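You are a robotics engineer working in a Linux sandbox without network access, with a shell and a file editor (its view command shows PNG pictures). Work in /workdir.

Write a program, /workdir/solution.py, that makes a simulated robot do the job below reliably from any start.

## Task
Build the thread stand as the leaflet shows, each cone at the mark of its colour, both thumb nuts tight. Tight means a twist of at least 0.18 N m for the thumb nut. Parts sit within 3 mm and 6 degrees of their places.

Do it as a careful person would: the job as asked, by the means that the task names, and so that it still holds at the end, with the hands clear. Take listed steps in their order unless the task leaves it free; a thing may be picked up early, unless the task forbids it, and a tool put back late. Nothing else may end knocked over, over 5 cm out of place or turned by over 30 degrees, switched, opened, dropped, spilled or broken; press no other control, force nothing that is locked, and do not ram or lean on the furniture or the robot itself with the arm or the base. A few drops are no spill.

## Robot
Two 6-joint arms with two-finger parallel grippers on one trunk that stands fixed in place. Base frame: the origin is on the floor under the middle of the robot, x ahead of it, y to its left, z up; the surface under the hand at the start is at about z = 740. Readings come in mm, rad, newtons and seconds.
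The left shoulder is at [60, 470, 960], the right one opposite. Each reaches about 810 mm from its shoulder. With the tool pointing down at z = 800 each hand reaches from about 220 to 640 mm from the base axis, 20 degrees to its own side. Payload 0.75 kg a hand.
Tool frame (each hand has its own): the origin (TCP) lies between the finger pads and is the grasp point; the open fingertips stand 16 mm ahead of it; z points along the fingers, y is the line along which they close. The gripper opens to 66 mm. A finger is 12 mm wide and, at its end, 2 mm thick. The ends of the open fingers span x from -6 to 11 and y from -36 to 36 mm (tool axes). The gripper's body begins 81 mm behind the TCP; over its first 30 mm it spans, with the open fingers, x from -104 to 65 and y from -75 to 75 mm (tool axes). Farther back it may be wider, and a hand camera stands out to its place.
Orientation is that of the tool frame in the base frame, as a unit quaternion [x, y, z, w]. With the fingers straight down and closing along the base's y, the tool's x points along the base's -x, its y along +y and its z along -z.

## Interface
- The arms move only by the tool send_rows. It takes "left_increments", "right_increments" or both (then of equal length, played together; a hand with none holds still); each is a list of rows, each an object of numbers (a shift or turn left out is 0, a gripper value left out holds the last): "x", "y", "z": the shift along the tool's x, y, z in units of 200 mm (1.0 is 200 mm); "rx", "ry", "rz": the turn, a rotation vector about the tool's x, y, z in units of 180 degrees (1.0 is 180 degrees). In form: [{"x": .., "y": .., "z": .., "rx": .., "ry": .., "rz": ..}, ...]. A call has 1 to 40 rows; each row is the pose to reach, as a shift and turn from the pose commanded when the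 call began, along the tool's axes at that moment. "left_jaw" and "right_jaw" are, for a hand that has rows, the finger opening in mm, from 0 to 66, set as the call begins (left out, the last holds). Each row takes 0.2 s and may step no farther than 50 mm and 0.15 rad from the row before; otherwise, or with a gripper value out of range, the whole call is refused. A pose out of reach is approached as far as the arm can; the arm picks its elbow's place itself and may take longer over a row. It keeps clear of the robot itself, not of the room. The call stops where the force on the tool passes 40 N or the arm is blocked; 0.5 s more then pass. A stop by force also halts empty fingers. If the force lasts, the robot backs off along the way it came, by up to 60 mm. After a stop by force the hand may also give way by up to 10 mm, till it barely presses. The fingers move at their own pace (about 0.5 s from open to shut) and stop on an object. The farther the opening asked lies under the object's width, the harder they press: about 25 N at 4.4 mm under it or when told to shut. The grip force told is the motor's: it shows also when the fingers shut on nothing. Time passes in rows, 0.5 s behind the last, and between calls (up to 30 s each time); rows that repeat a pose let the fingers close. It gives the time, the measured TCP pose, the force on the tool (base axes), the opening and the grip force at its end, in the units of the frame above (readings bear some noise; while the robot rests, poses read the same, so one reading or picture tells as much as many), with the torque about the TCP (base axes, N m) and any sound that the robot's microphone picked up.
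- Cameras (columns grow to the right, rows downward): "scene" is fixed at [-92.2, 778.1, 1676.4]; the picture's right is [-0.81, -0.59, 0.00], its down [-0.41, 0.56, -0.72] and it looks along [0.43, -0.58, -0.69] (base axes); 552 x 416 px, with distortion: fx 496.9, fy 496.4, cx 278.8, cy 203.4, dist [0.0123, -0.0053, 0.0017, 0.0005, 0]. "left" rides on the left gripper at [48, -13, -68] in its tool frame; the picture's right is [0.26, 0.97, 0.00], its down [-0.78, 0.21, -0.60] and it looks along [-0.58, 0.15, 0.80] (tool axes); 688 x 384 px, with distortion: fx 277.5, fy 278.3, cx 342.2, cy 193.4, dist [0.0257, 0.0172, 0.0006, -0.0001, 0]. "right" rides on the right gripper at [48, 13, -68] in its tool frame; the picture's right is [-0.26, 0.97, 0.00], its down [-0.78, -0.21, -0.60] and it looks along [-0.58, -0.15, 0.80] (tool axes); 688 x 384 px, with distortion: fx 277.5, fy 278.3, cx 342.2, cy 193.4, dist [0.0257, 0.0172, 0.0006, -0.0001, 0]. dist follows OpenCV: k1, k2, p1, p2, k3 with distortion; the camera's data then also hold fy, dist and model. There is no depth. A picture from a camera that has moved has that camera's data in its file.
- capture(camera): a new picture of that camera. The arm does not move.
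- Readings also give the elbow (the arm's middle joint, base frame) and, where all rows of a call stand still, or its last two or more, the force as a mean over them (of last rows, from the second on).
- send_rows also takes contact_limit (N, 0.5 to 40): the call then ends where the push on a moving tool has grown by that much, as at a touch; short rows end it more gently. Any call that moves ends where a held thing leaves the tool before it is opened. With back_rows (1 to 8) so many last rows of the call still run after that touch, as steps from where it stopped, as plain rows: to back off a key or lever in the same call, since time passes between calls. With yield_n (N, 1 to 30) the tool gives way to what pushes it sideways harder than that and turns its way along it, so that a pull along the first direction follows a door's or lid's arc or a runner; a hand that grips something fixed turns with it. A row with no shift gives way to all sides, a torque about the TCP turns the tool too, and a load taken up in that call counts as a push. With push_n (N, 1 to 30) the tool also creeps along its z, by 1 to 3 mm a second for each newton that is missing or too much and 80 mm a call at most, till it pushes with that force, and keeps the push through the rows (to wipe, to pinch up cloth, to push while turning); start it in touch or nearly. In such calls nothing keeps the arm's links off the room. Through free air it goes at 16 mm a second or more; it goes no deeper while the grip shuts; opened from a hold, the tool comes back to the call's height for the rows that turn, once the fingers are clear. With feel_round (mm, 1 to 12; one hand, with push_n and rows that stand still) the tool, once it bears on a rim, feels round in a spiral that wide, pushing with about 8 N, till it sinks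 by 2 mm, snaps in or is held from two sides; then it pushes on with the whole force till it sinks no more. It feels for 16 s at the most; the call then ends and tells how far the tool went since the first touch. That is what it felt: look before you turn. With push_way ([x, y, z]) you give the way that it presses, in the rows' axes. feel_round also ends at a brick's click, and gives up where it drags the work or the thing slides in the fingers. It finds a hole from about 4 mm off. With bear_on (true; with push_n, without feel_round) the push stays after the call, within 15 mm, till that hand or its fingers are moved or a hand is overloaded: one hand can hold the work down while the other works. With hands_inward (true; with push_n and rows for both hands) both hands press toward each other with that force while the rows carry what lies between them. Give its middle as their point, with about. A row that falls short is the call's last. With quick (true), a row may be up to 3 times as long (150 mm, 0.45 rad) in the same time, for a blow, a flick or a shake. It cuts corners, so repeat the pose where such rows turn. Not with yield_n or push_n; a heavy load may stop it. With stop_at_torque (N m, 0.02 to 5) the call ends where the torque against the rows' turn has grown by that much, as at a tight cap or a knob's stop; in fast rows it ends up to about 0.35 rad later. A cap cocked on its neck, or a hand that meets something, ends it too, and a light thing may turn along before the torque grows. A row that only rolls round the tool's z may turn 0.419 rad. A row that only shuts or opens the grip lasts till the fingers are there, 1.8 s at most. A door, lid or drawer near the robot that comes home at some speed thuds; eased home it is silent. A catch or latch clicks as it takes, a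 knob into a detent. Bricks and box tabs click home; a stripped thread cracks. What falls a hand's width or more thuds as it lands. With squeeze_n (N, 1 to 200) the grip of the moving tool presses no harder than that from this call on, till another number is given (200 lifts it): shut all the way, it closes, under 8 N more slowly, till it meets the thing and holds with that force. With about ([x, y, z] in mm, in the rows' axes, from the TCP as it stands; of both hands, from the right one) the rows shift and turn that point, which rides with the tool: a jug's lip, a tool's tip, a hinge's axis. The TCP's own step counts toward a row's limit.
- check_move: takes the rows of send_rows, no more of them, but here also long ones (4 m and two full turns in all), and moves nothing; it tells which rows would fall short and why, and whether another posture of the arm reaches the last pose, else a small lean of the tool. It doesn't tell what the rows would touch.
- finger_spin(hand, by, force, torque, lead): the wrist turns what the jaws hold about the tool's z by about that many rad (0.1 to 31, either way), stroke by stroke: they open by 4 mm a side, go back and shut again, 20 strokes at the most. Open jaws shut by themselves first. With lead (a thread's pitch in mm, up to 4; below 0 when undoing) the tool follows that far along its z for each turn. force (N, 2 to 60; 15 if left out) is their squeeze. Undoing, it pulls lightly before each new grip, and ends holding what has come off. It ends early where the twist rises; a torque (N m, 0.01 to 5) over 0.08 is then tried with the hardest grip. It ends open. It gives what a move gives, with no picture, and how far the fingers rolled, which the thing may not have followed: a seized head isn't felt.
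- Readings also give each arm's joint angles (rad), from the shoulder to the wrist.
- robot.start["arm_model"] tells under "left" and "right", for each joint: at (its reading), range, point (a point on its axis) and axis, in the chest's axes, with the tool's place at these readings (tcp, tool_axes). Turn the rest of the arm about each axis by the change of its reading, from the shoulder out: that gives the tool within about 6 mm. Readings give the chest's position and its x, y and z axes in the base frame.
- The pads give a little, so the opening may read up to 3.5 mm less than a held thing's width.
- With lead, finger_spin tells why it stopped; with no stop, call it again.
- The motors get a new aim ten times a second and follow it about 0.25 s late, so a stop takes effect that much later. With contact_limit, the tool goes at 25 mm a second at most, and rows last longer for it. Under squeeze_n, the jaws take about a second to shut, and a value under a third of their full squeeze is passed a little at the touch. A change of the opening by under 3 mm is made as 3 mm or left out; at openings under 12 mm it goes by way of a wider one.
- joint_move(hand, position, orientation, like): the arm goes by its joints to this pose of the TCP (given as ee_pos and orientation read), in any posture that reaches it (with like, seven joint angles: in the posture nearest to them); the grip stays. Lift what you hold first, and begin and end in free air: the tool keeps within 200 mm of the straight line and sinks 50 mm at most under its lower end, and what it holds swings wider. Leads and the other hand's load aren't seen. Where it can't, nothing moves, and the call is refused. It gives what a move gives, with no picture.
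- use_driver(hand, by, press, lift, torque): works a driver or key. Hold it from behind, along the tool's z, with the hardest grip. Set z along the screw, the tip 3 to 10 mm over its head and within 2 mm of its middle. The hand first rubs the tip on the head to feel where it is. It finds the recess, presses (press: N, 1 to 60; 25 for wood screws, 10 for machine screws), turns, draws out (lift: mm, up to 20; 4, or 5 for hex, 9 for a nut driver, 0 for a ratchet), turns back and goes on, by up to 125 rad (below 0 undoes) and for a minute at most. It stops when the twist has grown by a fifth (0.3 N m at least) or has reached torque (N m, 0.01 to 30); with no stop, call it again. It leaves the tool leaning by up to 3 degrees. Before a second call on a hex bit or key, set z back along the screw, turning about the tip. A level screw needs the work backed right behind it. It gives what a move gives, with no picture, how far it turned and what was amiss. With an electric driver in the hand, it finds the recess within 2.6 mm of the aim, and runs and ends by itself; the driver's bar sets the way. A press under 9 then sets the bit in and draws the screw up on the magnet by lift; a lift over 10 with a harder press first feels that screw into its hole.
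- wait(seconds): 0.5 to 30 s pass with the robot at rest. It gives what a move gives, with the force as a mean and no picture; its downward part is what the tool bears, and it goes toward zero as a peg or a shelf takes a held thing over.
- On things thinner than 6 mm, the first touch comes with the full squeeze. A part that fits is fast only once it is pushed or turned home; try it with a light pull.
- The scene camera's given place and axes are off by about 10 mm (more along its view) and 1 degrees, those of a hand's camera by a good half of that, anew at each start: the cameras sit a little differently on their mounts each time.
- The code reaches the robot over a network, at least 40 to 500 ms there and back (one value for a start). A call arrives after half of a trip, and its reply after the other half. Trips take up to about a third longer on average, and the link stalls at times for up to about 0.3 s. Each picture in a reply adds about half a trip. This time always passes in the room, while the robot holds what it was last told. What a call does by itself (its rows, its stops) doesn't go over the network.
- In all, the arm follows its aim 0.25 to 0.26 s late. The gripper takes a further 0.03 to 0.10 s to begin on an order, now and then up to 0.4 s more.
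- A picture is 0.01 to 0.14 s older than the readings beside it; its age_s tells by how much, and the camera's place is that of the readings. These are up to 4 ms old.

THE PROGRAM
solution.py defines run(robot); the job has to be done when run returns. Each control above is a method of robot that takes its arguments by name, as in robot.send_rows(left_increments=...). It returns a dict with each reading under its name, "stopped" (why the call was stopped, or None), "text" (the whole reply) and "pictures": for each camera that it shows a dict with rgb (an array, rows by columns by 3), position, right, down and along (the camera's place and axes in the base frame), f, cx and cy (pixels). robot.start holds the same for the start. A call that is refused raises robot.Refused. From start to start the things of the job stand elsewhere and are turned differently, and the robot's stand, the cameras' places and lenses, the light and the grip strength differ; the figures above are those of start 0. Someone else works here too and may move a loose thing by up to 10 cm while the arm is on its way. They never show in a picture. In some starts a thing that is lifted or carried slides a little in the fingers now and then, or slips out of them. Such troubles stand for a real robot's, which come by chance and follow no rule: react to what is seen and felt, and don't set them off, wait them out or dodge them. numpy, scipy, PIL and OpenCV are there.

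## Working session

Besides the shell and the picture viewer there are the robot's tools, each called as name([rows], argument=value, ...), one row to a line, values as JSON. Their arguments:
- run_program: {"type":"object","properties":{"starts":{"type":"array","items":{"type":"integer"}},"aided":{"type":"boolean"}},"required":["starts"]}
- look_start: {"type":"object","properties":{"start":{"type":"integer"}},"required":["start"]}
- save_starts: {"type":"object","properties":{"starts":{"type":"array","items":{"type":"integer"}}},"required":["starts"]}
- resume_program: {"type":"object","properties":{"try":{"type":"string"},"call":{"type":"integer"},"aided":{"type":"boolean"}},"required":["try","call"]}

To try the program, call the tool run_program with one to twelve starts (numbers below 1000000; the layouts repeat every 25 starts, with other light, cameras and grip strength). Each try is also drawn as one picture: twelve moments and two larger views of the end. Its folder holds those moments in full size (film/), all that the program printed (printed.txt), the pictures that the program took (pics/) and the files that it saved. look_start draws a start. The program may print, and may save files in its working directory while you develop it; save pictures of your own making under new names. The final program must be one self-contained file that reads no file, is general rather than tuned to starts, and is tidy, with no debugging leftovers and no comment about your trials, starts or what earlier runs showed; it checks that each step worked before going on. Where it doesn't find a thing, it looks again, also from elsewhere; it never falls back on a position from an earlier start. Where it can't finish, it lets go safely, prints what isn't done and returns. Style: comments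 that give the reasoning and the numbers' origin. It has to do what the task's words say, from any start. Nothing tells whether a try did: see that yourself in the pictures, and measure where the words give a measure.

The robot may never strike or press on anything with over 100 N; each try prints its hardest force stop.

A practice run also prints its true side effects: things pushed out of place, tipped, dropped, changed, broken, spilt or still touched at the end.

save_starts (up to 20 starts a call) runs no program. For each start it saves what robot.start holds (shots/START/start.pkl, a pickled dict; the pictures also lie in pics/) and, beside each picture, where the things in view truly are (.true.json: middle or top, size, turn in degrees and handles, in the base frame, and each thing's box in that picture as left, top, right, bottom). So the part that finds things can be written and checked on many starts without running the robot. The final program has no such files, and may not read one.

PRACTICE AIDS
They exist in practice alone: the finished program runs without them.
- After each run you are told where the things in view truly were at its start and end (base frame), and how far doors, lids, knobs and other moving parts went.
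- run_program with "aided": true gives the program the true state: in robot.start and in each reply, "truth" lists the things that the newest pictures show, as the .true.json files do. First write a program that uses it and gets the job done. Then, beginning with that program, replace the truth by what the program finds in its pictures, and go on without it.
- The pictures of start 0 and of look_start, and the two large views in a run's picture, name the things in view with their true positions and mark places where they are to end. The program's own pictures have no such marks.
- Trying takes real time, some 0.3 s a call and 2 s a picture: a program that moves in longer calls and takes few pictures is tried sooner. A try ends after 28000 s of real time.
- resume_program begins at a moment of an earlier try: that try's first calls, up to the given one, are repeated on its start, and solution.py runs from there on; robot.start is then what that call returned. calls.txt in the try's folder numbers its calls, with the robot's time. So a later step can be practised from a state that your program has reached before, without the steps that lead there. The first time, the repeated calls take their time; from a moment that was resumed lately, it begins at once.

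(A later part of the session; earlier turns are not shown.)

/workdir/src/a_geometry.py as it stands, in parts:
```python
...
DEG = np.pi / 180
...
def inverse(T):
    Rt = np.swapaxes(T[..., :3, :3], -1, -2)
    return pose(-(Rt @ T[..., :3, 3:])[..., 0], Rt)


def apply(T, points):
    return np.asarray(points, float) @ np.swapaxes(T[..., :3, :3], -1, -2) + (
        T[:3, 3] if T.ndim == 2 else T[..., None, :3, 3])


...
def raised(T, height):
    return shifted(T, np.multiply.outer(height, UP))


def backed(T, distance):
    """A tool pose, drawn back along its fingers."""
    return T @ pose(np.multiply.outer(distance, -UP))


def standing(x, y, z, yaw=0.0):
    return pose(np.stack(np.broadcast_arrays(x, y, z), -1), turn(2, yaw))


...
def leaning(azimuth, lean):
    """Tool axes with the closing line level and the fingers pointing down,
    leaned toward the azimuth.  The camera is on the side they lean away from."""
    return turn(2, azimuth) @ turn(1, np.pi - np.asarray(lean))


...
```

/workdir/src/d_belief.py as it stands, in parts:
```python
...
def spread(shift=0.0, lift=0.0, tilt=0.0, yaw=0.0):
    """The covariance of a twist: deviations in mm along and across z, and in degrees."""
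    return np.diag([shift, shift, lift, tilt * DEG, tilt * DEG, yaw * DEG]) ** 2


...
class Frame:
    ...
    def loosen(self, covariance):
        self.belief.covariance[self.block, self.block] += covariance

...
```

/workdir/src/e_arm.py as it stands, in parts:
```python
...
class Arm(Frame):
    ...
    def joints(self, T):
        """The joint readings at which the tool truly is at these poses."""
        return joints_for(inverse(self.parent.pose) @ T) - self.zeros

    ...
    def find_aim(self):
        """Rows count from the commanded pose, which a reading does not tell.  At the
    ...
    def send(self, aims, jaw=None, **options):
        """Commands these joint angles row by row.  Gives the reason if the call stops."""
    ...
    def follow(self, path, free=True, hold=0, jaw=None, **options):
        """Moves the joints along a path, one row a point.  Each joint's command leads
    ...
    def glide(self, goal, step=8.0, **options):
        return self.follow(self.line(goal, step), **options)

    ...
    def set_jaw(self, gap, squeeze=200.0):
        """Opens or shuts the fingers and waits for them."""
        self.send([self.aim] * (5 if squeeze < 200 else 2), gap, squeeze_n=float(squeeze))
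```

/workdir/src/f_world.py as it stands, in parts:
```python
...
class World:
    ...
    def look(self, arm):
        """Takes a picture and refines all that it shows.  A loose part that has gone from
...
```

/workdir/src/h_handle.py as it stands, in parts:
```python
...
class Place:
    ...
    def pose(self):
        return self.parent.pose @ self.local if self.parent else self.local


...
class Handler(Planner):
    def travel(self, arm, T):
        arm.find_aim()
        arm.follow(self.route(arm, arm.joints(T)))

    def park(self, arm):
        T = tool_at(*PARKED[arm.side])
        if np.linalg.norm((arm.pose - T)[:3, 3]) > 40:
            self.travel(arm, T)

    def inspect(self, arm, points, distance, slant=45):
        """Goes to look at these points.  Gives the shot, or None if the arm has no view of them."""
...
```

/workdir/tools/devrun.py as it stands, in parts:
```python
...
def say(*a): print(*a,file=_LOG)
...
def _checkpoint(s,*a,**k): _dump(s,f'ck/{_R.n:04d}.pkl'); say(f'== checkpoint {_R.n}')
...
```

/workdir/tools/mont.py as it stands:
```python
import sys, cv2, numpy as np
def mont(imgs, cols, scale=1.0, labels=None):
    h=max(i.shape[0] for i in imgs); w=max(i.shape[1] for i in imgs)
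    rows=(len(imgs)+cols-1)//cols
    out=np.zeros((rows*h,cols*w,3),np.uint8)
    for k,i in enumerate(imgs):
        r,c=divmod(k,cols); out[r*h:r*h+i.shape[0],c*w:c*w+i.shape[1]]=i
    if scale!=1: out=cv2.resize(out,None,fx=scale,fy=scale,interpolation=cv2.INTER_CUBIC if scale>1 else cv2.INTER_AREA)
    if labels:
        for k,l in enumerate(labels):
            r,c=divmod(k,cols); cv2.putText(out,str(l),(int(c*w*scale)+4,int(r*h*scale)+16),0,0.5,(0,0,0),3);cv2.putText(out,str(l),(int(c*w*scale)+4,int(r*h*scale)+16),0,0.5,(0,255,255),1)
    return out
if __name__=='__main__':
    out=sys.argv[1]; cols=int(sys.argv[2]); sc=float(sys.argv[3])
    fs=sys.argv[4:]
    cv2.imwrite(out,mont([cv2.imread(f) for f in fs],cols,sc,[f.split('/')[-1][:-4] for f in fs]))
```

```bash
cd /workdir && cat runs/013_start9/log.txt | cut -c1-900
```

```text
  #533 t801 l travel [ 250.  560. 1060.] miss [-0.37  0.66 -0.84] cpu 0.1 dur 801.4
  #534 t807 r travel [ 429. -118. 1050.] miss [-0.45  0.95 -0.24] cpu 0.2 dur 5.2
  #535 t807 r look cpu 0.2: foot[98/14][ 0.2 -0.   0. ][0.  0.  0.1]
[([429.0, 72.0, 797.0], -88.0, [740.0, 855.0]), ([424.0, 259.0, 994.0], 107.0, [985.0, 1004.0]), ([434.0, -115.0, 994.0], 147.0, [985.0, 1004.0])]
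   #536 t808 r glide z284.9 miss [ 1.63 -1.13  2.75] rot [ 0.13 -0.25  0.21] F [5.8 5.5 2. ] g44.2 lag [ 2 49 -5  0  7 -3] 
  #537 t808 r look cpu 0.2: foot[97/14]
   #538 t810 r glide z273.8 miss [0.62 1.29 1.04] rot [ 0.03 -0.26 -0.18] F [5.2 4.9 2.5] g44.2 lag [ 1 52 -8 -4  6 -5] 
   #539 t811 r glide z269.8 miss [-0.01 -0.06  0.64] rot [-0.15 -0.09  0.29] F [5.1 5.5 3. ] g44.2 lag [ 3 50 -4 -2  5 -1] 
   #540 finger_spin: the twist at the wrist rose to the torque asked for ['fingers rolled: 2.635', 'strokes: 5', 'stopped: the twist at the wrist rose to the torque asked for']
spin 0 time_s: 868.2 | left_ee_pos: [251.3, 562.1, 1059.3] | left_orientation: [0.022, 0.999, 0.007, 0.032] | left_wrist_force: [0.3, 0.8, -0.6] | left_mean force: [0.41, 0.23, 0.21] | left_wrist_torque: [-0.02, 0.01, 0.01] | left_finger_gap: 44.0 | left_gripper_force: 0.0 | left_joint angles: [-0.464, -0.529, 0.0, 2.068, 0.016, 1.541, -0.51] | left_elbow: [-28.8, 424.9, 1249.0] | right_ee_pos: [430.8, -108.9, 991.4] | right_orientation: [-0.588, 0.808, 0.028, 0.034] | right_wrist_force: [1.4, 0.6, 0.8] | right_mean force: [0.46, 0.26, 0.34] | right_wrist_torque: [-0.07, 0.07, 0.0] | right_finger_gap: 66.0 | right_gripper_force: 0.0 | right_joint angles: [0.754, 0.529, 0.0, 1.037, 0.047, 1.503, -0.506] | right_elbow: [207.8, -331.2, 1189.0] | chest position: [-0.0, 0.2, 959.9] | chest axes: [[1.0, 0.0, 0.0], [0.0, 1.0, 0.0], [0.0, 0.0, 1.0]] | fingers rolled: 2.635 | strokes: 5 | stopped
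   q [ 0.75  0.53  1.04  0.05  1.5  -0.51] pose [ 429.76 -116.2   989.13] off [0.34 1.29 2.34]
  #541 t868 r look cpu 0.2: foot[94/15] bar[72/31][-0.3 -0.1  1. ][-0.4  0.1 -0.1]
   nut [  -0.09 -187.07  246.52] [([429.0, 72.0, 797.0], -88.0, [740.0, 855.0]), ([424.0, 259.0, 994.0], 107.0, [985.0, 1004.0]), ([434.0, -115.0, 994.0], 0.0, [985.0, 1004.0])]
   #542 finger_spin: the twist at the wrist rose to the torque asked for ['fingers rolled: 0.0', 'strokes: 2', 'stopped: the twist at the wrist rose to the torque asked for']
spin 1 time_s: 882.2 | left_ee_pos: [251.3, 562.0, 1059.5] | left_orientation: [0.022, 0.999, 0.007, 0.032] | left_wrist_force: [0.5, -0.7, 1.0] | left_mean force: [0.44, 0.04, 0.11] | left_wrist_torque: [0.02, -0.03, 0.01] | left_finger_gap: 44.0 | left_gripper_force: 0.0 | left_joint angles: [-0.464, -0.531, 0.0, 2.068, 0.016, 1.541, -0.51] | left_elbow: [-29.9, 425.1, 1249.2] | right_ee_pos: [428.6, -108.2, 990.8] | right_orientation: [-0.578, 0.815, 0.029, 0.03] | right_wrist_force: [1.3, 0.8, 0.6] | right_mean force: [0.82, 0.84, 0.55] | right_wrist_torque: [-0.02, 0.07, 0.02] | right_finger_gap: 43.4 | right_gripper_force: 0.0 | right_joint angles: [0.757, 0.529, 0.0, 1.038, 0.049, 1.508, -0.48] | right_elbow: [207.0, -331.0, 1189.0] | chest position: [-0.0, 0.2, 959.9] | chest axes: [[1.0, 0.0, 0.0], [0.0, 1.0, 0.0], [0.0, 0.0, 1.0]] | fingers rolled: 0.0 | strokes: 2 | stopped: t
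   q [ 0.76  0.53  1.04  0.05  1.51 -0.48] pose [ 427.67 -115.58  988.77] off [-1.87  1.96  2.44]
  #543 t882 r look cpu 0.2: foot[93/14]
   nut [  -0.07 -187.1   246.16] [([429.0, 72.0, 797.0], -88.0, [740.0, 855.0]), ([424.0, 259.0, 994.0], 107.0, [985.0, 1004.0]), ([434.0, -115.0, 994.0], 0.0, [985.0, 1004.0])]
   #544 finger_spin: the twist at the wrist rose to the torque asked for ['fingers rolled: 0.0', 'strokes: 2', 'stopped: the twist at the wrist rose to the torque asked for']
spin 2 time_s: 895.6 | left_ee_pos: [251.2, 562.0, 1059.6] | left_orientation: [0.022, 0.999, 0.008, 0.032] | left_wrist_force: [0.1, 0.2, -0.1] | left_mean force: [0.2, 0.21, -0.12] | left_wrist_torque: [0.02, -0.03, -0.01] | left_finger_gap: 44.0 | left_gripper_force: 0.0 | left_joint angles: [-0.464, -0.531, 0.0, 2.068, 0.016, 1.541, -0.51] | left_elbow: [-29.9, 425.1, 1249.2] | right_ee_pos: [426.4, -107.4, 990.6] | right_orientation: [-0.574, 0.818, 0.032, 0.027] | right_wrist_force: [0.9, 1.5, 1.4] | right_mean force: [1.0, 0.71, 0.6] | right_wrist_torque: [-0.06, 0.04, 0.02] | right_finger_gap: 43.6 | right_gripper_force: 0.0 | right_joint angles: [0.759, 0.529, 0.0, 1.04, 0.056, 1.51, -0.469] | right_elbow: [207.0, -331.0, 1189.0] | chest position: [-0.0, 0.2, 959.9] | chest axes: [[1.0, 0.0, 0.0], [0.0, 1.0, 0.0], [0.0, 0.0, 1.0]] | fingers rolled: 0.0 | strokes: 2 | stopped: th
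   q [ 0.76  0.53  1.04  0.06  1.51 -0.47] pose [ 425.52 -114.79  988.65] off [-4.09  2.75  2.69]
  #545 t896 r look cpu 0.1: foot[95/14]
   nut [  -0.08 -187.1   245.92] [([429.0, 72.0, 797.0], -88.0, [740.0, 855.0]), ([424.0, 259.0, 994.0], 107.0, [985.0, 1004.0]), ([434.0, -115.0, 994.0], 0.0, [985.0, 1004.0])]
   #546 finger_spin: the twist at the wrist rose to the torque asked for ['fingers rolled: 0.0', 'strokes: 2', 'stopped: the twist at the wrist rose to the torque asked for']
spin 3 time_s: 908.4 | left_ee_pos: [251.2, 562.0, 1059.7] | left_orientation: [0.022, 0.999, 0.008, 0.032] | left_wrist_force: [0.6, -0.3, 0.4] | left_mean force: [0.29, 0.06, -0.16] | left_wrist_torque: [0.04, 0.0, -0.01] | left_finger_gap: 44.0 | left_gripper_force: 0.0 | left_joint angles: [-0.464, -0.531, 0.0, 2.068, 0.016, 1.541, -0.51] | left_elbow: [-29.9, 425.1, 1249.2] | right_ee_pos: [425.0, -106.4, 990.3] | right_orientation: [-0.563, 0.825, 0.034, 0.027] | right_wrist_force: [0.5, 1.3, -0.5] | right_mean force: [0.31, 0.53, 0.44] | right_wrist_torque: [-0.06, 0.01, -0.02] | right_finger_gap: 44.2 | right_gripper_force: 0.0 | right_joint angles: [0.761, 0.529, 0.0, 1.042, 0.058, 1.51, -0.44] | right_elbow: [206.9, -330.1, 1189.1] | chest position: [-0.0, 0.2, 959.9] | chest axes: [[1.0, 0.0, 0.0], [0.0, 1.0, 0.0], [0.0, 0.0, 1.0]] | fingers rolled: 0.0 | strokes: 2 | stopped:
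   q [ 0.76  0.53  1.05  0.06  1.51 -0.44] pose [ 424.19 -113.75  988.35] off [-5.44  3.76  2.63]
  #547 t908 r look cpu 0.1: foot[95/13]
   nut [  -0.1  -187.11  245.79] [([429.0, 72.0, 797.0], -88.0, [740.0, 855.0]), ([424.0, 258.0, 994.0], 107.0, [985.0, 1004.0]), ([434.0, -115.0, 994.0], 0.0, [985.0, 1004.0])]
   #548 finger_spin: the twist at the wrist rose to the torque asked for ['fingers rolled: 0.0', 'strokes: 2', 'stopped: the twist at the wrist rose to the torque asked for']
spin 4 time_s: 921.1 | left_ee_pos: [251.1, 561.9, 1059.8] | left_orientation: [0.022, 0.999, 0.008, 0.032] | left_wrist_force: [-0.3, -0.6, 0.0] | left_mean force: [0.28, 0.11, 0.01] | left_wrist_torque: [0.02, 0.02, -0.02] | left_finger_gap: 44.0 | left_gripper_force: 0.0 | left_joint angles: [-0.464, -0.531, 0.0, 2.068, 0.016, 1.541, -0.51] | left_elbow: [-29.9, 425.1, 1249.2] | right_ee_pos: [422.7, -105.7, 991.3] | right_orientation: [-0.562, 0.826, 0.037, 0.023] | right_wrist_force: [1.2, 1.4, 0.8] | right_mean force: [0.91, 0.95, 0.39] | right_wrist_torque: [-0.07, 0.06, 0.04] | right_finger_gap: 45.0 | right_gripper_force: 0.1 | right_joint angles: [0.763, 0.529, 0.0, 1.038, 0.066, 1.518, -0.435] | right_elbow: [206.9, -330.1, 1189.1] | chest position: [-0.0, 0.2, 959.9] | chest axes: [[1.0, 0.0, 0.0], [0.0, 1.0, 0.0], [0.0, 0.0, 1.0]] | fingers rolled: 0.0 | strokes: 2 | stopped
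   q [ 0.76  0.53  1.04  0.07  1.52 -0.43] pose [ 421.89 -113.1   989.36] off [-7.73  4.42  3.76]
  #549 t921 r look cpu 0.2: foot[95/14] bar[72/22][-0.3  0.1 -1.4][-0.7 -0.2 -0.5]
   nut [  -0.06 -187.13  245.78] [([429.0, 72.0, 797.0], -88.0, [740.0, 855.0]), ([424.0, 258.0, 994.0], 107.0, [985.0, 1004.0]), ([432.0, -115.0, 994.0], 0.0, [985.0, 1004.0])]
   #550 finger_spin: the twist at the wrist rose to the torque asked for ['fingers rolled: 0.0', 'strokes: 2', 'stopped: the twist at the wrist rose to the torque asked for']
spin 5 time_s: 934.0 | left_ee_pos: [251.0, 562.0, 1060.0] | left_orientation: [0.022, 0.999, 0.008, 0.033] | left_wrist_force: [-0.2, 0.4, 0.3] | left_mean force: [0.12, 0.24, 0.07] | left_wrist_torque: [0.02, -0.02, 0.01] | left_finger_gap: 44.0 | left_gripper_force: 0.1 | left_joint angles: [-0.464, -0.532, 0.0, 2.068, 0.016, 1.541, -0.51] | left_elbow: [-29.9, 425.1, 1249.2] | right_ee_pos: [421.6, -105.9, 991.1] | right_orientation: [-0.558, 0.829, 0.036, 0.021] | right_wrist_force: [1.7, 1.9, 0.4] | right_mean force: [0.87, 0.69, 0.72] | right_wrist_torque: [-0.06, 0.07, 0.01] | right_finger_gap: 44.2 | right_gripper_force: 0.1 | right_joint angles: [0.764, 0.527, 0.0, 1.04, 0.065, 1.52, -0.422] | right_elbow: [206.1, -330.0, 1189.0] | chest position: [-0.0, 0.2, 959.9] | chest axes: [[1.0, 0.0, 0.0], [0.0, 1.0, 0.0], [0.0, 0.0, 1.0]] | fingers rolled: 0.0 | strokes: 2 | stopped: t
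   q [ 0.76  0.53  1.04  0.06  1.52 -0.42] pose [ 420.85 -113.34  989.2 ] off [-8.79  4.18  3.62]
  #551 t934 r look cpu 0.2: foot[96/14] bar[64/21][-0.3  0.2 -1.1][-0.5 -0.2 -0.4] thumb[10/20]MISS
   nut [  -0.05 -187.12  245.79] [([429.0, 72.0, 797.0], -88.0, [740.0, 855.0]), ([424.0, 259.0, 994.0], 107.0, [985.0, 1004.0]), ([431.0, -115.0, 994.0], 0.0, [985.0, 1004.0])]
   #552 finger_spin: the twist at the wrist rose to the torque asked for ['fingers rolled: 0.0', 'strokes: 2', 'stopped: the twist at the wrist rose to the torque asked for']
spin 6 time_s: 947.1 | left_ee_pos: [251.0, 562.0, 1060.0] | left_orientation: [0.022, 0.999, 0.008, 0.033] | left_wrist_force: [0.0, 0.2, -0.3] | left_mean force: [0.16, 0.16, 0.25] | left_wrist_torque: [0.03, 0.0, 0.03] | left_finger_gap: 44.0 | left_gripper_force: 0.2 | left_joint angles: [-0.464, -0.532, 0.0, 2.068, 0.016, 1.541, -0.51] | left_elbow: [-29.9, 425.1, 1249.2] | right_ee_pos: [421.1, -106.7, 991.2] | right_orientation: [-0.551, 0.833, 0.034, 0.018] | right_wrist_force: [0.4, 1.2, 0.7] | right_mean force: [0.65, 0.7, 0.49] | right_wrist_torque: [-0.07, 0.05, 0.02] | right_finger_gap: 44.6 | right_gripper_force: 0.1 | right_joint angles: [0.764, 0.527, 0.0, 1.04, 0.061, 1.527, -0.407] | right_elbow: [206.1, -330.0, 1189.0] | chest position: [-0.0, 0.2, 959.9] | chest axes: [[1.0, 0.0, 0.0], [0.0, 1.0, 0.0], [0.0, 0.0, 1.0]] | fingers rolled: 0.0 | strokes: 2 | stopped: the
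   q [ 0.76  0.53  1.04  0.06  1.53 -0.41] pose [ 420.39 -114.16  989.38] off [-9.26  3.37  3.8 ]
  #553 t947 r look cpu 0.2: foot[96/14] thumb[10/19]MISS
   nut [  -0.06 -187.12  245.79] [([429.0, 72.0, 797.0], -88.0, [740.0, 855.0]), ([424.0, 259.0, 994.0], 107.0, [985.0, 1004.0]), ([430.0, -115.0, 994.0], 0.0, [985.0, 1004.0])]
   #555 t949 r jaw (44,) -> 44.6 f0.1 F [-1.3 -0.5 -0.4]
   #556 t951 r glide z304.9 miss [ 0.5  -2.28 -0.56] rot [-0.12 -0.08  0.44] F [-3.8 -4.4 -3.1] g44.6 lag [  0  -2  29   1 -14   0] 
  #557 t951 r look cpu 0.2: foot[97/15] bar[70/21][0.7 0.1 0.9][0.5 0.5 1.3]
[([429.0, 72.0, 797.0], -88.0, [740.0, 855.0]), ([424.0, 258.0, 994.0], 107.0, [985.0, 1004.0]), ([434.0, -115.0, 994.0], 0.0, [985.0, 1004.0])]
== checkpoint 557
```

```bash
cd /workdir && ls runs/013_start9 runs/013_start9/pics runs/013_start9/film | head -80; cat runs/013_start9/printed.txt | head; tail -30 runs/013_start9/calls.txt | cut -c1-200
```

```text
runs/013_start9:
calls.txt
ck
film
film.png
lk
log.txt
ov
pics
printed.txt
replies.pkl
solution.py

runs/013_start9/film:
00_0s.png
01_36s.png
02_63s.png
03_105s.png
04_149s.png
05_225s.png
06_281s.png
07_399s.png
08_552s.png
09_718s.png
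10_807s.png
11_952s.png

runs/013_start9/pics:
583_left.json
583_left.png
587_right.json
587_right.png
589_right.json
589_right.png
594_right.json
594_right.png
596_right.json
596_right.png
598_right.json
598_right.png
600_right.json
600_right.png
603_right.json
603_right.png
605_right.json
605_right.png
607_right.json
607_right.png
611_right.json
611_right.png
calls 557 sim 951 real 366 cpu 3
528 792.8 s send_rows
529 792.9 s capture
530 794.4 s send_rows
531 796.6 s send_rows
532 796.8 s capture
533 801.4 s send_rows
534 806.6 s send_rows
535 806.7 s capture
536 808.4 s send_rows
537 808.5 s capture
538 810.1 s send_rows
539 811.2 s send_rows
540 868.2 s finger_spin
541 868.3 s capture
542 882.2 s finger_spin
543 882.4 s capture
544 895.6 s finger_spin
545 895.7 s capture
546 908.4 s finger_spin
547 908.5 s capture
548 921.1 s finger_spin
549 921.3 s capture
550 934.0 s finger_spin
551 934.1 s capture
552 947.1 s finger_spin
553 947.2 s capture
554 948.3 s joint_move
555 949.3 s send_rows
556 951.3 s send_rows
557 951.5 s capture
```

View /workdir/runs/013_start9/film.png

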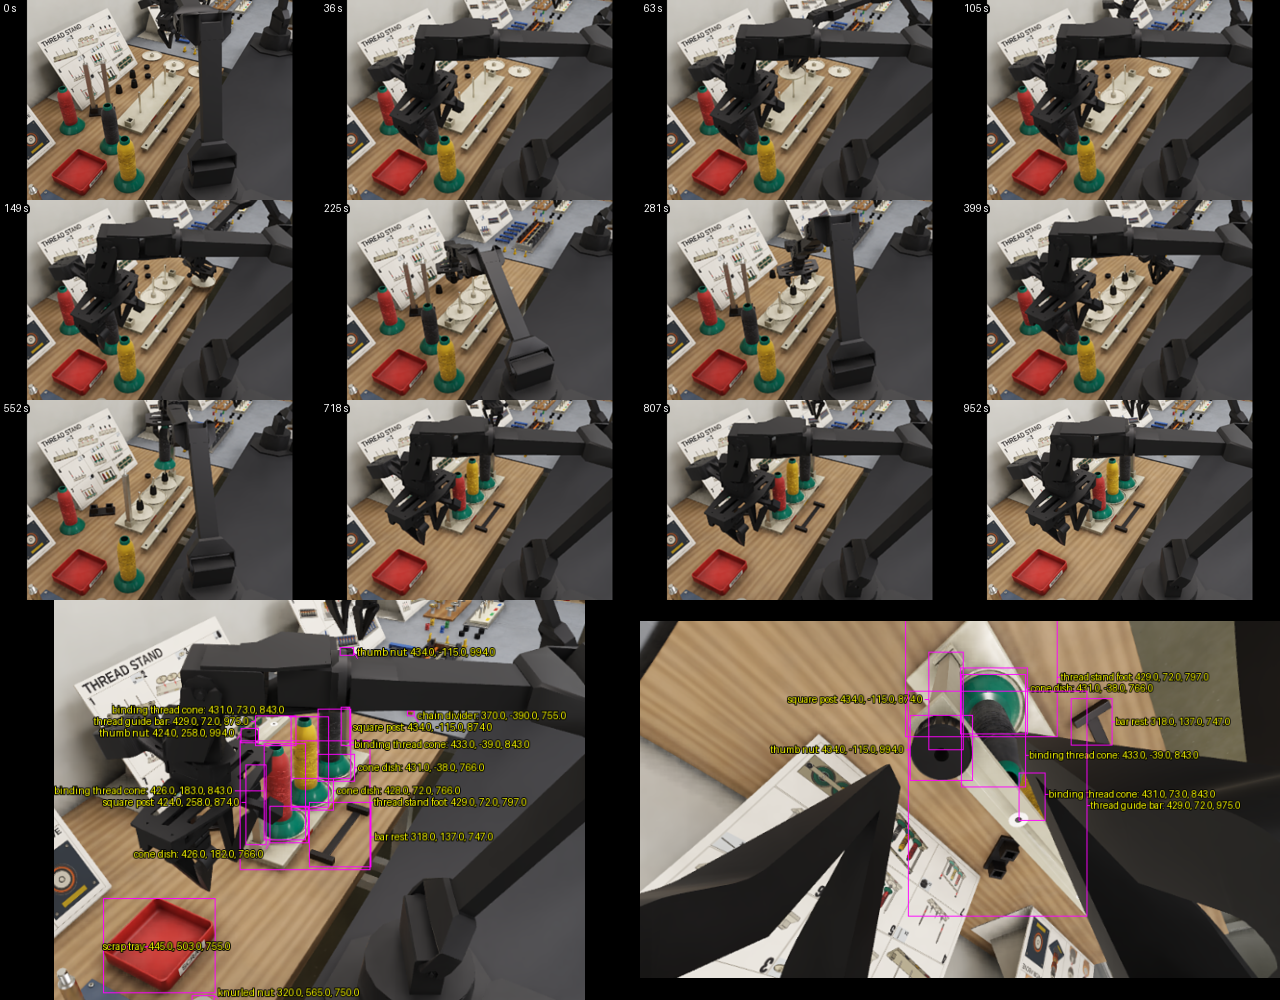

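```bash
cd /workdir && ls v | head -100; ls pics | head; ls runs/002_start1/pics runs/003_start1/pics | head -60
```

```text
004_start0.pkl
004_start0b.pkl
005_start0.pkl
005_start0b.pkl
005_start2.pkl
005_start2b.pkl
005_start5.pkl
005_start5b.pkl
005_start8.pkl
005_start8b.pkl
D.pkl
a.png
b.png
cal.txt
fing.pkl
fl.pkl
id.pkl
layouts.png
sfm.pkl
runs/002_start1/pics:
000_left.json
000_left.png
000_right.json
000_right.png
000_scene.json
000_scene.png

runs/003_start1/pics:
000_left.json
000_left.png
000_right.json
000_right.png
000_scene.json
000_scene.png
002_left.json
002_left.png
004_left.json
004_left.png
006_left.json
006_left.png
009_left.json
009_left.png
011_left.json
011_left.png
013_left.json
013_left.png
015_left.json
015_left.png
019_left.json
019_left.png
022_left.json
022_left.png
023_scene.json
023_scene.png
```

```bash
cd /workdir && python tools/mont.py v/a.png 3 0.6 runs/003_start1/pics/0{02,04,06,09,11,13,15,19,22}_left.png
```

```text
(no output)
```

View /workdir/v/a.png

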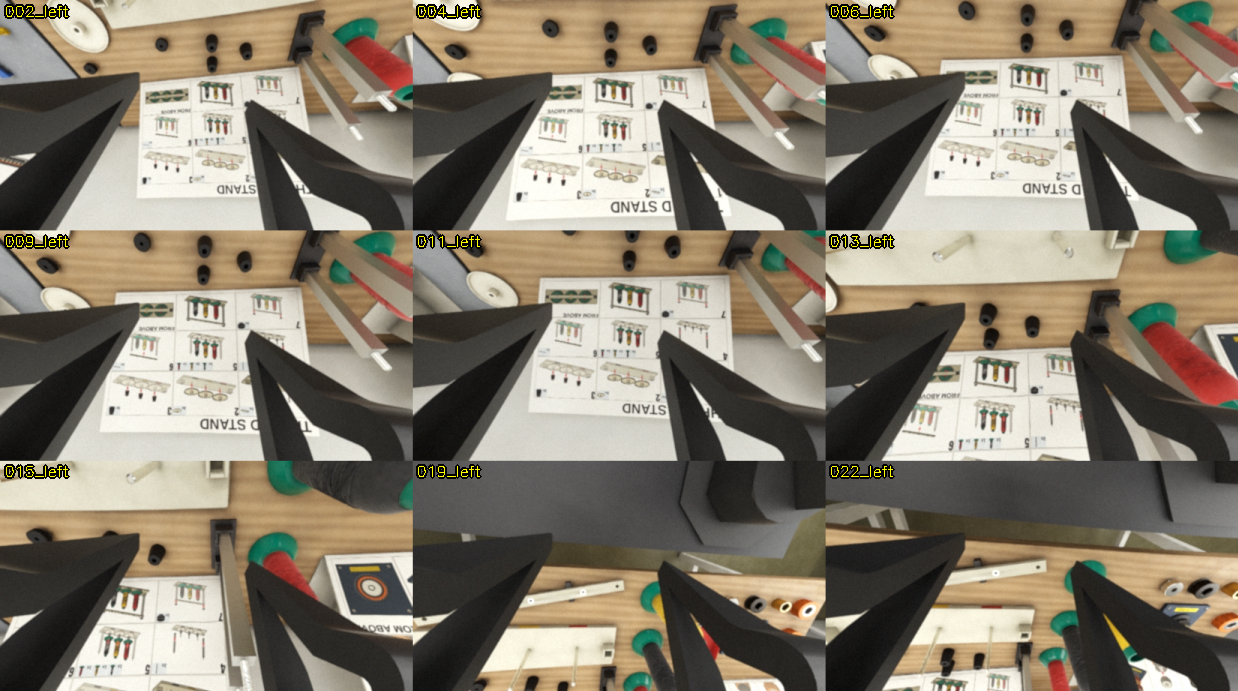

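```bash
cd /workdir && cat > tools/hook.py <<'E'
def nuts_truth():
    return [(t['centre'],t.get('yaw')) for t in (_R.truth or []) if t['name'] in('thumb nut',)]
def side(job,arm,nut):
    job.inspect(arm,[apply(nut.pose,(0,0,0))],110,80); say('   nut',nut.local[:3,3],nuts_truth())
def hook(job):
    arm=job.left; place=job.nuts[0]; nut=place.part; nut.slack=spread(.5,3,1,1)
    side(job,arm,nut)
    az=np.arctan2(*(nut.pose-arm.shoulder)[1::-1,3])
    def tool(h,a=0,lean=0): return pose(apply(nut.pose,(0,0,12+h)),leaning(az+a,lean*DEG))@pose((0,0,-11))
    job.travel(arm,tool(40,1.3)); job.look(arm); say(nuts_truth())
    arm.set_jaw(38)
    arm.glide(tool(15,1.3)); job.look(arm)
    arm.glide(tool(4,1.3),4); arm.glide(tool(0,1.3),4)
    for k in range(7):
        arm.set_jaw(0)
        for j in range(6):
            aims=[arm.aim+np.array([0,0,0,0,0,.11*(i+1)]) for i in range(4)]
            r=arm.send(aims); zt=arm.pose[:3,2]
            say(f'   stroke {k}.{j} q6 {arm.q[5]:.3f} lag {(arm.q-arm.aim)[5]:.3f} Tz {arm.torque@zt:.2f} T {arm.torque} F {arm.force} gap {arm.gap} z {arm.pose[2,3]:.1f}',r)
            if abs(arm.torque@zt)>.45 or r: break
        job.look(arm); say('   nut',nut.local[:3,3],nuts_truth())
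        arm.set_jaw(38); arm.find_aim()
        arm.follow(np.linspace(arm.q,arm.joints(tool(2,1.3)),20)[1:]); arm.glide(tool(0,1.3),4)
        job.look(arm); say('   nut',nut.local[:3,3],nuts_truth())
    arm.glide(backed(arm.pose,55)); side(job,arm,nut); _checkpoint(job)
E
```

```text
(no output)
```

resume_program(try="012_start9", call=532, aided=true)

```text
start 9: the program ran to its end; ended at 931 s after 92 calls; force stops 0; side effects: none; picture: runs/014_start9/film.png
truly, at the start (base frame, mm): thread stand foot middle [429.0, 72.0, 797.0], turned -88.0 degrees; square post middle [546.0, 217.0, 866.0], turned -55.0 degrees; square post middle [595.0, 252.0, 866.0], turned -55.0 degrees; cone dish middle [340.0, -226.0, 750.0], turned 95.0 degrees; cone holder middle [590.0, 91.0, 757.0], turned 167.0 degrees; binding thread cone middle [619.0, 352.0, 824.0], turned -169.0 degrees; cone dish middle [475.0, -224.0, 750.0], turned -90.0 degrees; cone holder middle [604.0, -42.0, 757.0], turned 108.0 degrees; binding thread cone middle [303.0, 452.0, 824.0], turned -178.0 degrees; cone dish middle [621.0, -259.0, 750.0], turned 31.0 degrees; cone holder middle [555.0, 23.0, 757.0], turned -144.0 degrees; binding thread cone middle [429.0, 358.0, 824.0], turned 14.0 degrees; thread guide bar middle [318.0, 137.0, 758.0], turned -90.0 degrees; thumb nut middle [537.0, -68.0, 749.0], turned 120.0 degrees; thumb nut middle [582.0, -137.0, 749.0], turned 122.0 degrees; bar rest middle [318.0, 137.0, 747.0], turned -90.0 degrees
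truly, at the end (base frame, mm): thread stand foot middle [429.0, 72.0, 797.0], turned -88.0 degrees; square post middle [434.0, -115.0, 875.0], turned -178.0 degrees; square post middle [424.0, 259.0, 874.0], turned -1.0 degrees; cone dish middle [426.0, 182.0, 766.0], turned -53.0 degrees; binding thread cone middle [425.0, 183.0, 843.0], turned -123.0 degrees; cone dish middle [431.0, -38.0, 766.0], turned 107.0 degrees; binding thread cone middle [430.0, 73.0, 843.0], turned 139.0 degrees; cone dish middle [428.0, 72.0, 766.0], turned 93.0 degrees; binding thread cone middle [432.0, -39.0, 843.0], turned 0.0 degrees; thread guide bar middle [429.0, 72.0, 975.0], turned -88.0 degrees; thumb nut middle [424.0, 259.0, 992.0], turned 133.0 degrees; chain divider middle [370.0, -390.0, 755.0], turned -85.0 degrees; chain divider middle [430.0, -390.0, 755.0], turned -88.0 degrees; post holder middle [570.0, 234.0, 756.0], turned 35.0 degrees; bar rest middle [318.0, 137.0, 747.0], turned -90.0 degrees; chain divider middle [490.0, -390.0, 755.0], turned -98.0 degrees
calls 624 sim 931 real 344 cpu 3
```

```bash
cd /workdir && cat runs/014_start9/log.txt | cut -c1-200; ls runs/014_start9/pics | grep png | tr '\n' ' '
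```

```text
   nut [  0.03 187.29 246.2 ] []
  #533 t801 l travel [ 419.  257. 1049.] miss [0.18 0.99 0.58] cpu 0.1 dur 801.0
  #534 t801 l look cpu 0.1:
[([424.0, 259.0, 994.0], 107.0)]
   #535 t803 l jaw (38,) -> 38.0 f0.1 F [ 1.4 -1.  -0.2]
   #536 t804 l glide z283.4 miss [ 0.46 -0.96  2.32] rot [ 0.38  0.   -0.25] F [ 0.9 -0.4  0.9] g38.0 lag [ 4  3 -4 -4  3 -1] 
  #537 t804 l look cpu 0.1:
   #538 t806 l glide z272.8 miss [ 0.53  0.08 -1.73] rot [0.27 0.05 0.19] F [ 0.7 -0.8  1.4] g38.0 lag [ 4  1  5 -6 -7  2] 
   #539 t807 l glide z268.8 miss [ 0.65  1.07 -1.88] rot [-0.01 -0.19  0.18] F [-0.4  0.1  0.6] g38.0 lag [ 6  1  7 -3 -7  7] 
   #540 t808 l jaw (0,) -> 26.2 f33.0 F [-1.1  1.3  0.8]
   stroke 0.0 q6 -0.817 lag -0.010 Tz -0.00 T [-0.1  -0.12  0.  ] F [-0.1  0.1  2.5] gap 26.2 z 1005.7 None
   stroke 0.1 q6 -0.375 lag -0.007 Tz 0.01 T [ 0.03 -0.05 -0.01] F [-0.6  0.5  2.1] gap 26.0 z 1005.7 None
   stroke 0.2 q6 0.065 lag -0.007 Tz -0.04 T [0.05 0.06 0.04] F [ 0.9 -0.4  6.1] gap 26.0 z 1005.6 None
   stroke 0.3 q6 0.506 lag -0.006 Tz -0.06 T [ 0.15 -0.02  0.06] F [ 1.5 -0.1  5.7] gap 25.9 z 1005.5 None
   stroke 0.4 q6 0.941 lag -0.011 Tz -0.02 T [ 0.04 -0.15  0.02] F [ 0.6 -0.1  1.5] gap 25.9 z 1005.3 None
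   stroke 0.5 q6 1.384 lag -0.008 Tz -0.04 T [-0.04 -0.24  0.04] F [ 1.2 -0.3  2.1] gap 25.9 z 1005.4 None
  #547 t817 l look cpu 0.2: foot[83/18]
   nut [  0.01 187.1  246.19] [([424.0, 261.0, 994.0], -44.0)]
   #548 t818 l jaw (38,) -> 37.9 f0.1 F [-0.8  0.7 -0.3]
   #550 t824 l glide z268.7 miss [0.61 0.14 0.1 ] rot [-0.14  0.01 -0.28] F [ 3.5 -1.7  0.7] g37.9 lag [ 5 38 -4 -1  4  6] 
  #551 t824 l look cpu 0.1:
   nut [  0.05 187.03 246.  ] [([424.0, 259.0, 994.0], -43.0)]
   #552 t825 l jaw (0,) -> 26.4 f32.7 F [ 3.2 -0.5 -0.3]
   stroke 1.0 q6 -0.826 lag -0.011 Tz -0.07 T [-0.1  -0.11  0.07] F [ 1.9 -1.4  0.4] gap 26.4 z 1008.9 None
   stroke 1.1 q6 -0.391 lag -0.016 Tz -0.04 T [-0.11 -0.13  0.04] F [0.5 0.3 0.3] gap 26.4 z 1009.0 None
   stroke 1.2 q6 0.057 lag -0.007 Tz -0.06 T [-0.02 -0.08  0.06] F [ 2.9 -2.5  0.5] gap 26.4 z 1009.0 None
   stroke 1.3 q6 0.496 lag -0.009 Tz -0.03 T [-0.05 -0.08  0.03] F [ 1.5 -0.4  0. ] gap 26.4 z 1009.1 None
   stroke 1.4 q6 0.938 lag -0.006 Tz -0.04 T [ 0.06 -0.09  0.04] F [ 2.4 -0.1  0.1] gap 26.4 z 1009.1 None
   stroke 1.5 q6 1.373 lag -0.011 Tz -0.05 T [-0.07 -0.12  0.05] F [ 3.1 -1.9 -0.7] gap 26.4 z 1009.2 None
  #559 t834 l look cpu 0.2: foot[87/21]
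   nut [  0.06 186.99 245.91] [([423.0, 260.0, 994.0], 166.0)]
   #560 t836 l jaw (38,) -> 38.4 f0.1 F [ 3.8 -1.2  1.1]
   #562 t841 l glide z268.4 miss [0.76 0.11 0.24] rot [-0.04  0.04 -0.29] F [1.  0.2 3.1] g38.4 lag [ 6  5 -3 -2  3  6] 
  #563 t841 l look cpu 0.1:
   nut [  0.07 186.93 245.84] [([424.0, 259.0, 994.0], 166.0)]
   #564 t843 l jaw (0,) -> 26.0 f32.8 F [-0.6  1.   5.8]
   stroke 2.0 q6 -0.825 lag -0.009 Tz -0.05 T [0.05 0.18 0.05] F [ 1.9 -1.  11.1] gap 26.0 z 1008.2 None
   stroke 2.1 q6 -0.386 lag -0.011 Tz -0.04 T [-0.04  0.04  0.04] F [0.6 0.3 7.6] gap 26.0 z 1008.2 None
   stroke 2.2 q6 0.054 lag -0.010 Tz -0.04 T [-0.12  0.    0.04] F [ 0.7 -0.2  7.3] gap 26.0 z 1008.1 None
   stroke 2.3 q6 0.492 lag -0.013 Tz -0.01 T [-0.03  0.12  0.01] F [ 2.5 -0.8 11.1] gap 26.0 z 1008.0 None
   stroke 2.4 q6 0.938 lag -0.007 Tz -0.06 T [-0.05 -0.03  0.06] F [0.7 0.5 7. ] gap 26.0 z 1008.0 None
   stroke 2.5 q6 1.375 lag -0.009 Tz -0.03 T [-0.15 -0.02  0.03] F [ 0.  -0.1  6.1] gap 26.0 z 1007.9 None
  #571 t852 l look cpu 0.2: foot[84/20]
   nut [  0.07 186.96 245.72] [([424.0, 258.0, 993.0], 16.0)]
   #572 t853 l jaw (38,) -> 38.0 f0.0 F [ 1.1 -0.1  0.9]
   #574 t859 l glide z268.2 miss [ 0.11 -0.08 -0.05] rot [-0.07  0.16 -0.39] F [ 2.9 -2.8  0.5] g38.0 lag [ 5 24 -1 -4  2  6] 
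  #575 t859 l look cpu 0.1:
   nut [  0.06 186.9  245.65] [([424.0, 259.0, 993.0], 16.0)]
   #576 t860 l jaw (0,) -> 25.7 f32.5 F [ 3.3 -0.9  4. ]
   stroke 3.0 q6 -0.829 lag -0.011 Tz -0.07 T [0.07 0.11 0.07] F [ 2.6 -0.7  5.5] gap 25.7 z 1008.2 None
   stroke 3.1 q6 -0.383 lag -0.005 Tz -0.05 T [0.01 0.05 0.05] F [ 2.3 -1.4  4.6] gap 25.7 z 1008.2 None
   stroke 3.2 q6 0.056 lag -0.006 Tz -0.05 T [0.03 0.   0.05] F [ 2.  -1.   3.1] gap 25.7 z 1008.1 None
   stroke 3.3 q6 0.494 lag -0.008 Tz -0.04 T [0.02 0.04 0.04] F [ 3.1 -1.9  4.5] gap 25.7 z 1008.0 None
   stroke 3.4 q6 0.934 lag -0.008 Tz -0.03 T [0.   0.01 0.03] F [ 1.  -0.3  0.9] gap 25.7 z 1008.0 None
   stroke 3.5 q6 1.368 lag -0.014 Tz -0.05 T [-0.05 -0.18  0.05] F [ 0.7  0.1 -0.2] gap 25.7 z 1007.9 None
  #583 t869 l look cpu 0.2: foot[83/20]
   nut [  0.05 186.91 245.52] [([423.0, 258.0, 993.0], -135.0)]
   #584 t870 l jaw (38,) -> 37.7 f0.1 F [-1.9  0.9 -0.7]
   #586 t876 l glide z268.0 miss [-0.82  0.14 -0.12] rot [-0.02  0.08 -0.39] F [ 1.6 -0.9  1.9] g37.7 lag [ 4  9  5 -2 -1  3] 
  #587 t876 l look cpu 0.1:
   nut [  0.06 186.85 245.47] [([424.0, 259.0, 993.0], -135.0)]
   #588 t878 l jaw (0,) -> 26.4 f32.8 F [0.3 0.8 3.1]
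   stroke 4.0 q6 -0.825 lag -0.008 Tz -0.01 T [-0.05 -0.07  0.01] F [-1.4  1.5 -0.7] gap 26.4 z 1008.1 None
   stroke 4.1 q6 -0.380 lag -0.003 Tz -0.02 T [ 0.04 -0.06  0.02] F [-0.1  1.2  1.9] gap 26.4 z 1008.0 None
   stroke 4.2 q6 0.055 lag -0.008 Tz -0.05 T [ 0.01 -0.06  0.05] F [-1.4  1.2  0.5] gap 26.4 z 1007.9 None
   stroke 4.3 q6 0.492 lag -0.011 Tz -0.05 T [-0.03 -0.19  0.05] F [-0.2  0.9  0.2] gap 26.4 z 1007.9 None
   stroke 4.4 q6 0.936 lag -0.007 Tz -0.06 T [-0.04 -0.28  0.06] F [-0.9  1.   0. ] gap 26.4 z 1007.8 None
   stroke 4.5 q6 1.377 lag -0.007 Tz -0.06 T [-0.08 -0.21  0.06] F [ 1.2 -1.2  2.5] gap 26.4 z 1007.7 None
  #595 t886 l look cpu 0.2: foot[81/20]
   nut [  0.06 186.91 245.29] [([423.0, 258.0, 992.0], 74.0)]
   #596 t888 l jaw (38,) -> 38.4 f0.1 F [-1.   0.1  0.3]
   #598 t893 l glide z267.8 miss [0.6  0.37 0.94] rot [ 0.1   0.03 -0.62] F [ 1.7 -1.5  1.6] g38.4 lag [ 6 16 -2 -2  1  3] 
  #599 t893 l look cpu 0.1:
   nut [  0.04 186.86 245.24] [([424.0, 259.0, 992.0], 74.0)]
   #600 t895 l jaw (0,) -> 26.0 f33.0 F [ 1.7 -1.4  8.6]
   stroke 5.0 q6 -0.827 lag -0.009 Tz -0.02 T [-0.05  0.11  0.02] F [ 1.4 -0.8  4.4] gap 26.0 z 1008.5 None
   stroke 5.1 q6 -0.386 lag -0.007 Tz -0.01 T [-0.05 -0.1   0.01] F [0.  0.  2.2] gap 26.0 z 1008.3 None
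   stroke 5.2 q6 0.053 lag -0.009 Tz -0.00 T [-0.09 -0.11  0.  ] F [-0.1 -0.3  0.3] gap 26.0 z 1008.2 None
   stroke 5.3 q6 0.492 lag -0.010 Tz -0.05 T [-0.13  0.11  0.05] F [ 2.7 -2.   6. ] gap 26.0 z 1008.1 None
   stroke 5.4 q6 0.930 lag -0.012 Tz -0.04 T [-0.07  0.14  0.04] F [ 2.  -1.5  4.4] gap 26.0 z 1008.1 None
   stroke 5.5 q6 1.376 lag -0.005 Tz -0.06 T [0.   0.02 0.06] F [ 1.1 -1.8  2.2] gap 26.0 z 1008.1 None
  #607 t904 l look cpu 0.2: foot[85/21]
   nut [  0.03 186.9  245.11] [([423.0, 258.0, 992.0], -77.0)]
   #608 t905 l jaw (38,) -> 38.0 f0.1 F [ 1.5 -1.6  1.2]
   #610 t911 l glide z267.6 miss [ 0.38 -0.45 -0.22] rot [ 0.22  0.06 -0.54] F [ 1.4 -0.8  2.7] g38.0 lag [ 5  8  2 -5 -4  4] 
  #611 t911 l look cpu 0.1:
   nut [  0.01 186.85 245.04] [([424.0, 259.0, 992.0], -77.0)]
   #612 t913 l jaw (0,) -> 26.0 f33.1 F [1.4 0.2 6.2]
   stroke 6.0 q6 -0.824 lag -0.006 Tz -0.05 T [0.03 0.08 0.05] F [ 2.2 -0.7  7.2] gap 26.0 z 1007.3 None
   stroke 6.1 q6 -0.384 lag -0.006 Tz -0.02 T [0.   0.06 0.02] F [0.9 0.2 5.2] gap 26.0 z 1007.3 None
   stroke 6.2 q6 0.053 lag -0.008 Tz -0.02 T [-0.18 -0.02  0.02] F [-0.5  0.9  2.7] gap 26.0 z 1007.3 None
   stroke 6.3 q6 0.493 lag -0.009 Tz -0.06 T [0.06 0.1  0.06] F [ 2.9 -0.8  7.2] gap 26.0 z 1007.2 None
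   stroke 6.4 q6 0.936 lag -0.005 Tz -0.02 T [-0.06 -0.04  0.02] F [ 0.3 -0.8  4.3] gap 26.0 z 1007.2 None
   stroke 6.5 q6 1.373 lag -0.008 Tz -0.04 T [0.02 0.   0.04] F [0.4 0.5 3.5] gap 26.0 z 1007.2 None
  #619 t921 l look cpu 0.2: foot[83/21]
   nut [ -0.01 186.87 244.91] [([423.0, 258.0, 992.0], 133.0)]
   #620 t923 l jaw (38,) -> 38.0 f0.0 F [0.  0.3 0.9]
   #622 t928 l glide z267.4 miss [ 0.8  -0.43  1.91] rot [ 0.06 -0.01 -0.05] F [0.9 1.1 1.9] g38.0 lag [ 4  5 -8 -1  6 -4] 
  #623 t928 l look cpu 0.1:
   nut [ -0.02 186.83 244.87] [([424.0, 259.0, 992.0], 133.0)]
   #624 t931 l glide z324.8 miss [-0.05 -0.59  0.1 ] rot [-0.04  0.1   0.27] F [-3.5  1.9 -2.4] g38.0 lag [ 4  9 18 -3 -7  0] 
   nut [ -0.02 186.83 244.87] [([424.0, 259.0, 992.0], 133.0)]
== checkpoint 624
584_left.png 586_left.png 589_left.png 599_left.png 603_left.png 611_left.png 616_left.png 624_left.png 628_left.png 636_left.png 640_left.png 649_left.png 653_left.png 661_left.png 665_left.png 673_left.png 677_left.png 
```

```bash
cd /workdir && echo '{"9": ["014_start9", 624]}' > resume.json && cat > tools/hook.py <<'E'
def nuts_truth():
    return [(t['centre'],t.get('yaw')) for t in (_R.truth or []) if t['name'] in('thumb nut','thread stand foot','square post')]
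def hook(job):
    arm=job.left; place=job.nuts[0]; nut=place.part; nut.slack=spread(.5,3,1,1); nut.loosen(spread(0,3))
    az=np.arctan2(*(nut.pose-arm.shoulder)[1::-1,3])
    def tool(h,a=0,lean=0): return pose(apply(nut.pose,(0,0,13+h)),leaning(az+a,lean*DEG))@pose((0,0,-11))
    job.look(arm)
    arm.glide(tool(4,1.3),6)
    tight=0
    for k in range(12):
        arm.glide(tool(0,1.3),4); job.look(arm); say('   nut',nut.local[:3,3],nuts_truth())
        arm.set_jaw(0)
        if not tight:
            aims=[arm.aim+np.array([0,0,0,0,0,.1*(i+1)]) for i in range(27)]
            r=arm.send(aims,stop_at_torque=0.15); zt=arm.pose[:3,2]
            say(f'   stroke {k} q6 {arm.q[5]:.3f} lag {(arm.q-arm.aim)[5]:.3f} Tz {arm.torque@zt:.2f} T {arm.torque} F {arm.force} gap {arm.gap} z {arm.pose[2,3]:.1f}',r)
            tight=bool(r)
        else:
            for j in range(16):
                r=arm.send([arm.aim+np.array([0,0,0,0,0,.04])]); zt=arm.pose[:3,2]
                say(f'   step {k}.{j} q6 {arm.q[5]:.3f} lag {(arm.q-arm.aim)[5]:.3f} Tz {arm.torque@zt:.2f} T {arm.torque} F {arm.force} gap {arm.gap} z {arm.pose[2,3]:.1f}',r)
                if j%4==3: job.look(arm); say('   nut',nuts_truth())
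                if abs(arm.torque@zt)>.7: break
            tight+=1
        job.look(arm); say('   nut',nut.local[:3,3],nuts_truth())
        nut.local=raised(nut.local,-.43*(not tight)); nut.loosen(spread(0,.5))
        arm.set_jaw(38); arm.find_aim()
        if tight>1: break
        arm.follow(np.linspace(arm.q,arm.joints(tool(2,1.3)),20)[1:])
    arm.glide(backed(arm.pose,55)); job.look(arm); say('   nut',nut.local[:3,3],nuts_truth())
    job.inspect(arm,[nut.pose[:3,3]],180,80); say('   nut',nut.local[:3,3],nuts_truth()); _checkpoint(job)
    # leaned strokes on the right nut
    job.park(arm); arm=job.right; nut=job.nuts[1].part; nut.slack=spread(.5,3,1,1); az=np.arctan2(*(nut.pose-arm.shoulder)[1::-1,3])
    job.travel(arm,tool(30,1,25)); job.look(arm); arm.set_jaw(38); arm.glide(tool(4,1,25),6); _checkpoint(job)
    for k in range(3):
        arm.glide(tool(0,1,25),4); job.look(arm); say('   nut',nut.local[:3,3],nuts_truth())
        arm.set_jaw(0); T0=inverse(nut.pose)@arm.pose
        path=arm.joints(np.array([nut.pose@standing(0,0,0,-a)@T0 for a in np.linspace(0,2,21)[1:]]))
        for seg in np.split(path,5) if k<2 else [path]:
            r=arm.follow(seg,free=False); zt=arm.pose[:3,2]
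            say(f'   lean {k} q {arm.q} lag {((arm.q-arm.aim)*1000).round()} off {apply(arm.pose,(0,0,11))-apply(nut.pose,(0,0,13))} Tz {arm.torque@zt:.2f} T {arm.torque} F {arm.force} gap {arm.gap}',r)
        job.look(arm); say('   nut',nut.local[:3,3],nuts_truth())
        arm.set_jaw(38)
        arm.follow(arm.joints(np.array([tool(2,a,25) for a in np.linspace(-1,1,21)[1:]])))
    arm.glide(backed(arm.pose,55)); job.look(arm); say('   nut',nut.local[:3,3],nuts_truth()); _checkpoint(job)
E
```

```text
(no output)
```

resume_program(try="014_start9", call=624, aided=true)

```text
start 9: the program ran to its end; ended at 1161 s after 125 calls; force stops 0; side effects: none; picture: runs/015_start9/film.png
truly, at the start (base frame, mm): thread stand foot middle [429.0, 72.0, 797.0], turned -88.0 degrees; square post middle [546.0, 217.0, 866.0], turned -55.0 degrees; square post middle [595.0, 252.0, 866.0], turned -55.0 degrees; cone dish middle [340.0, -226.0, 750.0], turned 95.0 degrees; cone holder middle [590.0, 91.0, 757.0], turned 167.0 degrees; binding thread cone middle [619.0, 352.0, 824.0], turned -169.0 degrees; cone dish middle [475.0, -224.0, 750.0], turned -90.0 degrees; cone holder middle [604.0, -42.0, 757.0], turned 108.0 degrees; binding thread cone middle [303.0, 452.0, 824.0], turned -178.0 degrees; cone dish middle [621.0, -259.0, 750.0], turned 31.0 degrees; cone holder middle [555.0, 23.0, 757.0], turned -144.0 degrees; binding thread cone middle [429.0, 358.0, 824.0], turned 14.0 degrees; thread guide bar middle [318.0, 137.0, 758.0], turned -90.0 degrees; thumb nut middle [537.0, -68.0, 749.0], turned 120.0 degrees; thumb nut middle [582.0, -137.0, 749.0], turned 122.0 degrees; bar rest middle [318.0, 137.0, 747.0], turned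 -90.0 degrees
truly, at the end (base frame, mm): thread stand foot middle [429.0, 72.0, 797.0], turned -88.0 degrees; square post middle [434.0, -115.0, 875.0], turned 179.0 degrees; square post middle [424.0, 259.0, 874.0], turned -1.0 degrees; cone dish middle [426.0, 182.0, 766.0], turned -53.0 degrees; binding thread cone middle [425.0, 183.0, 843.0], turned -123.0 degrees; cone dish middle [431.0, -38.0, 766.0], turned 107.0 degrees; binding thread cone middle [430.0, 73.0, 843.0], turned 139.0 degrees; cone dish middle [428.0, 72.0, 766.0], turned 93.0 degrees; binding thread cone middle [432.0, -39.0, 843.0], turned 0.0 degrees; thread guide bar middle [430.0, 71.0, 975.0], turned -89.0 degrees; thumb nut middle [424.0, 259.0, 988.0], turned 71.0 degrees; thumb nut middle [434.0, -115.0, 993.0], turned 163.0 degrees; knurled nut middle [320.0, 565.0, 750.0], turned -90.0 degrees; toothed pulley middle [320.0, 645.0, 750.0], turned -90.0 degrees; spacer sleeve middle [320.0, 725.0, 752.0], turned -90.0 degrees; scrap tray middle [445.0, 503.0, 755.0], turned -90.0 degrees
calls 749 sim 1161 real 499 cpu 7
```

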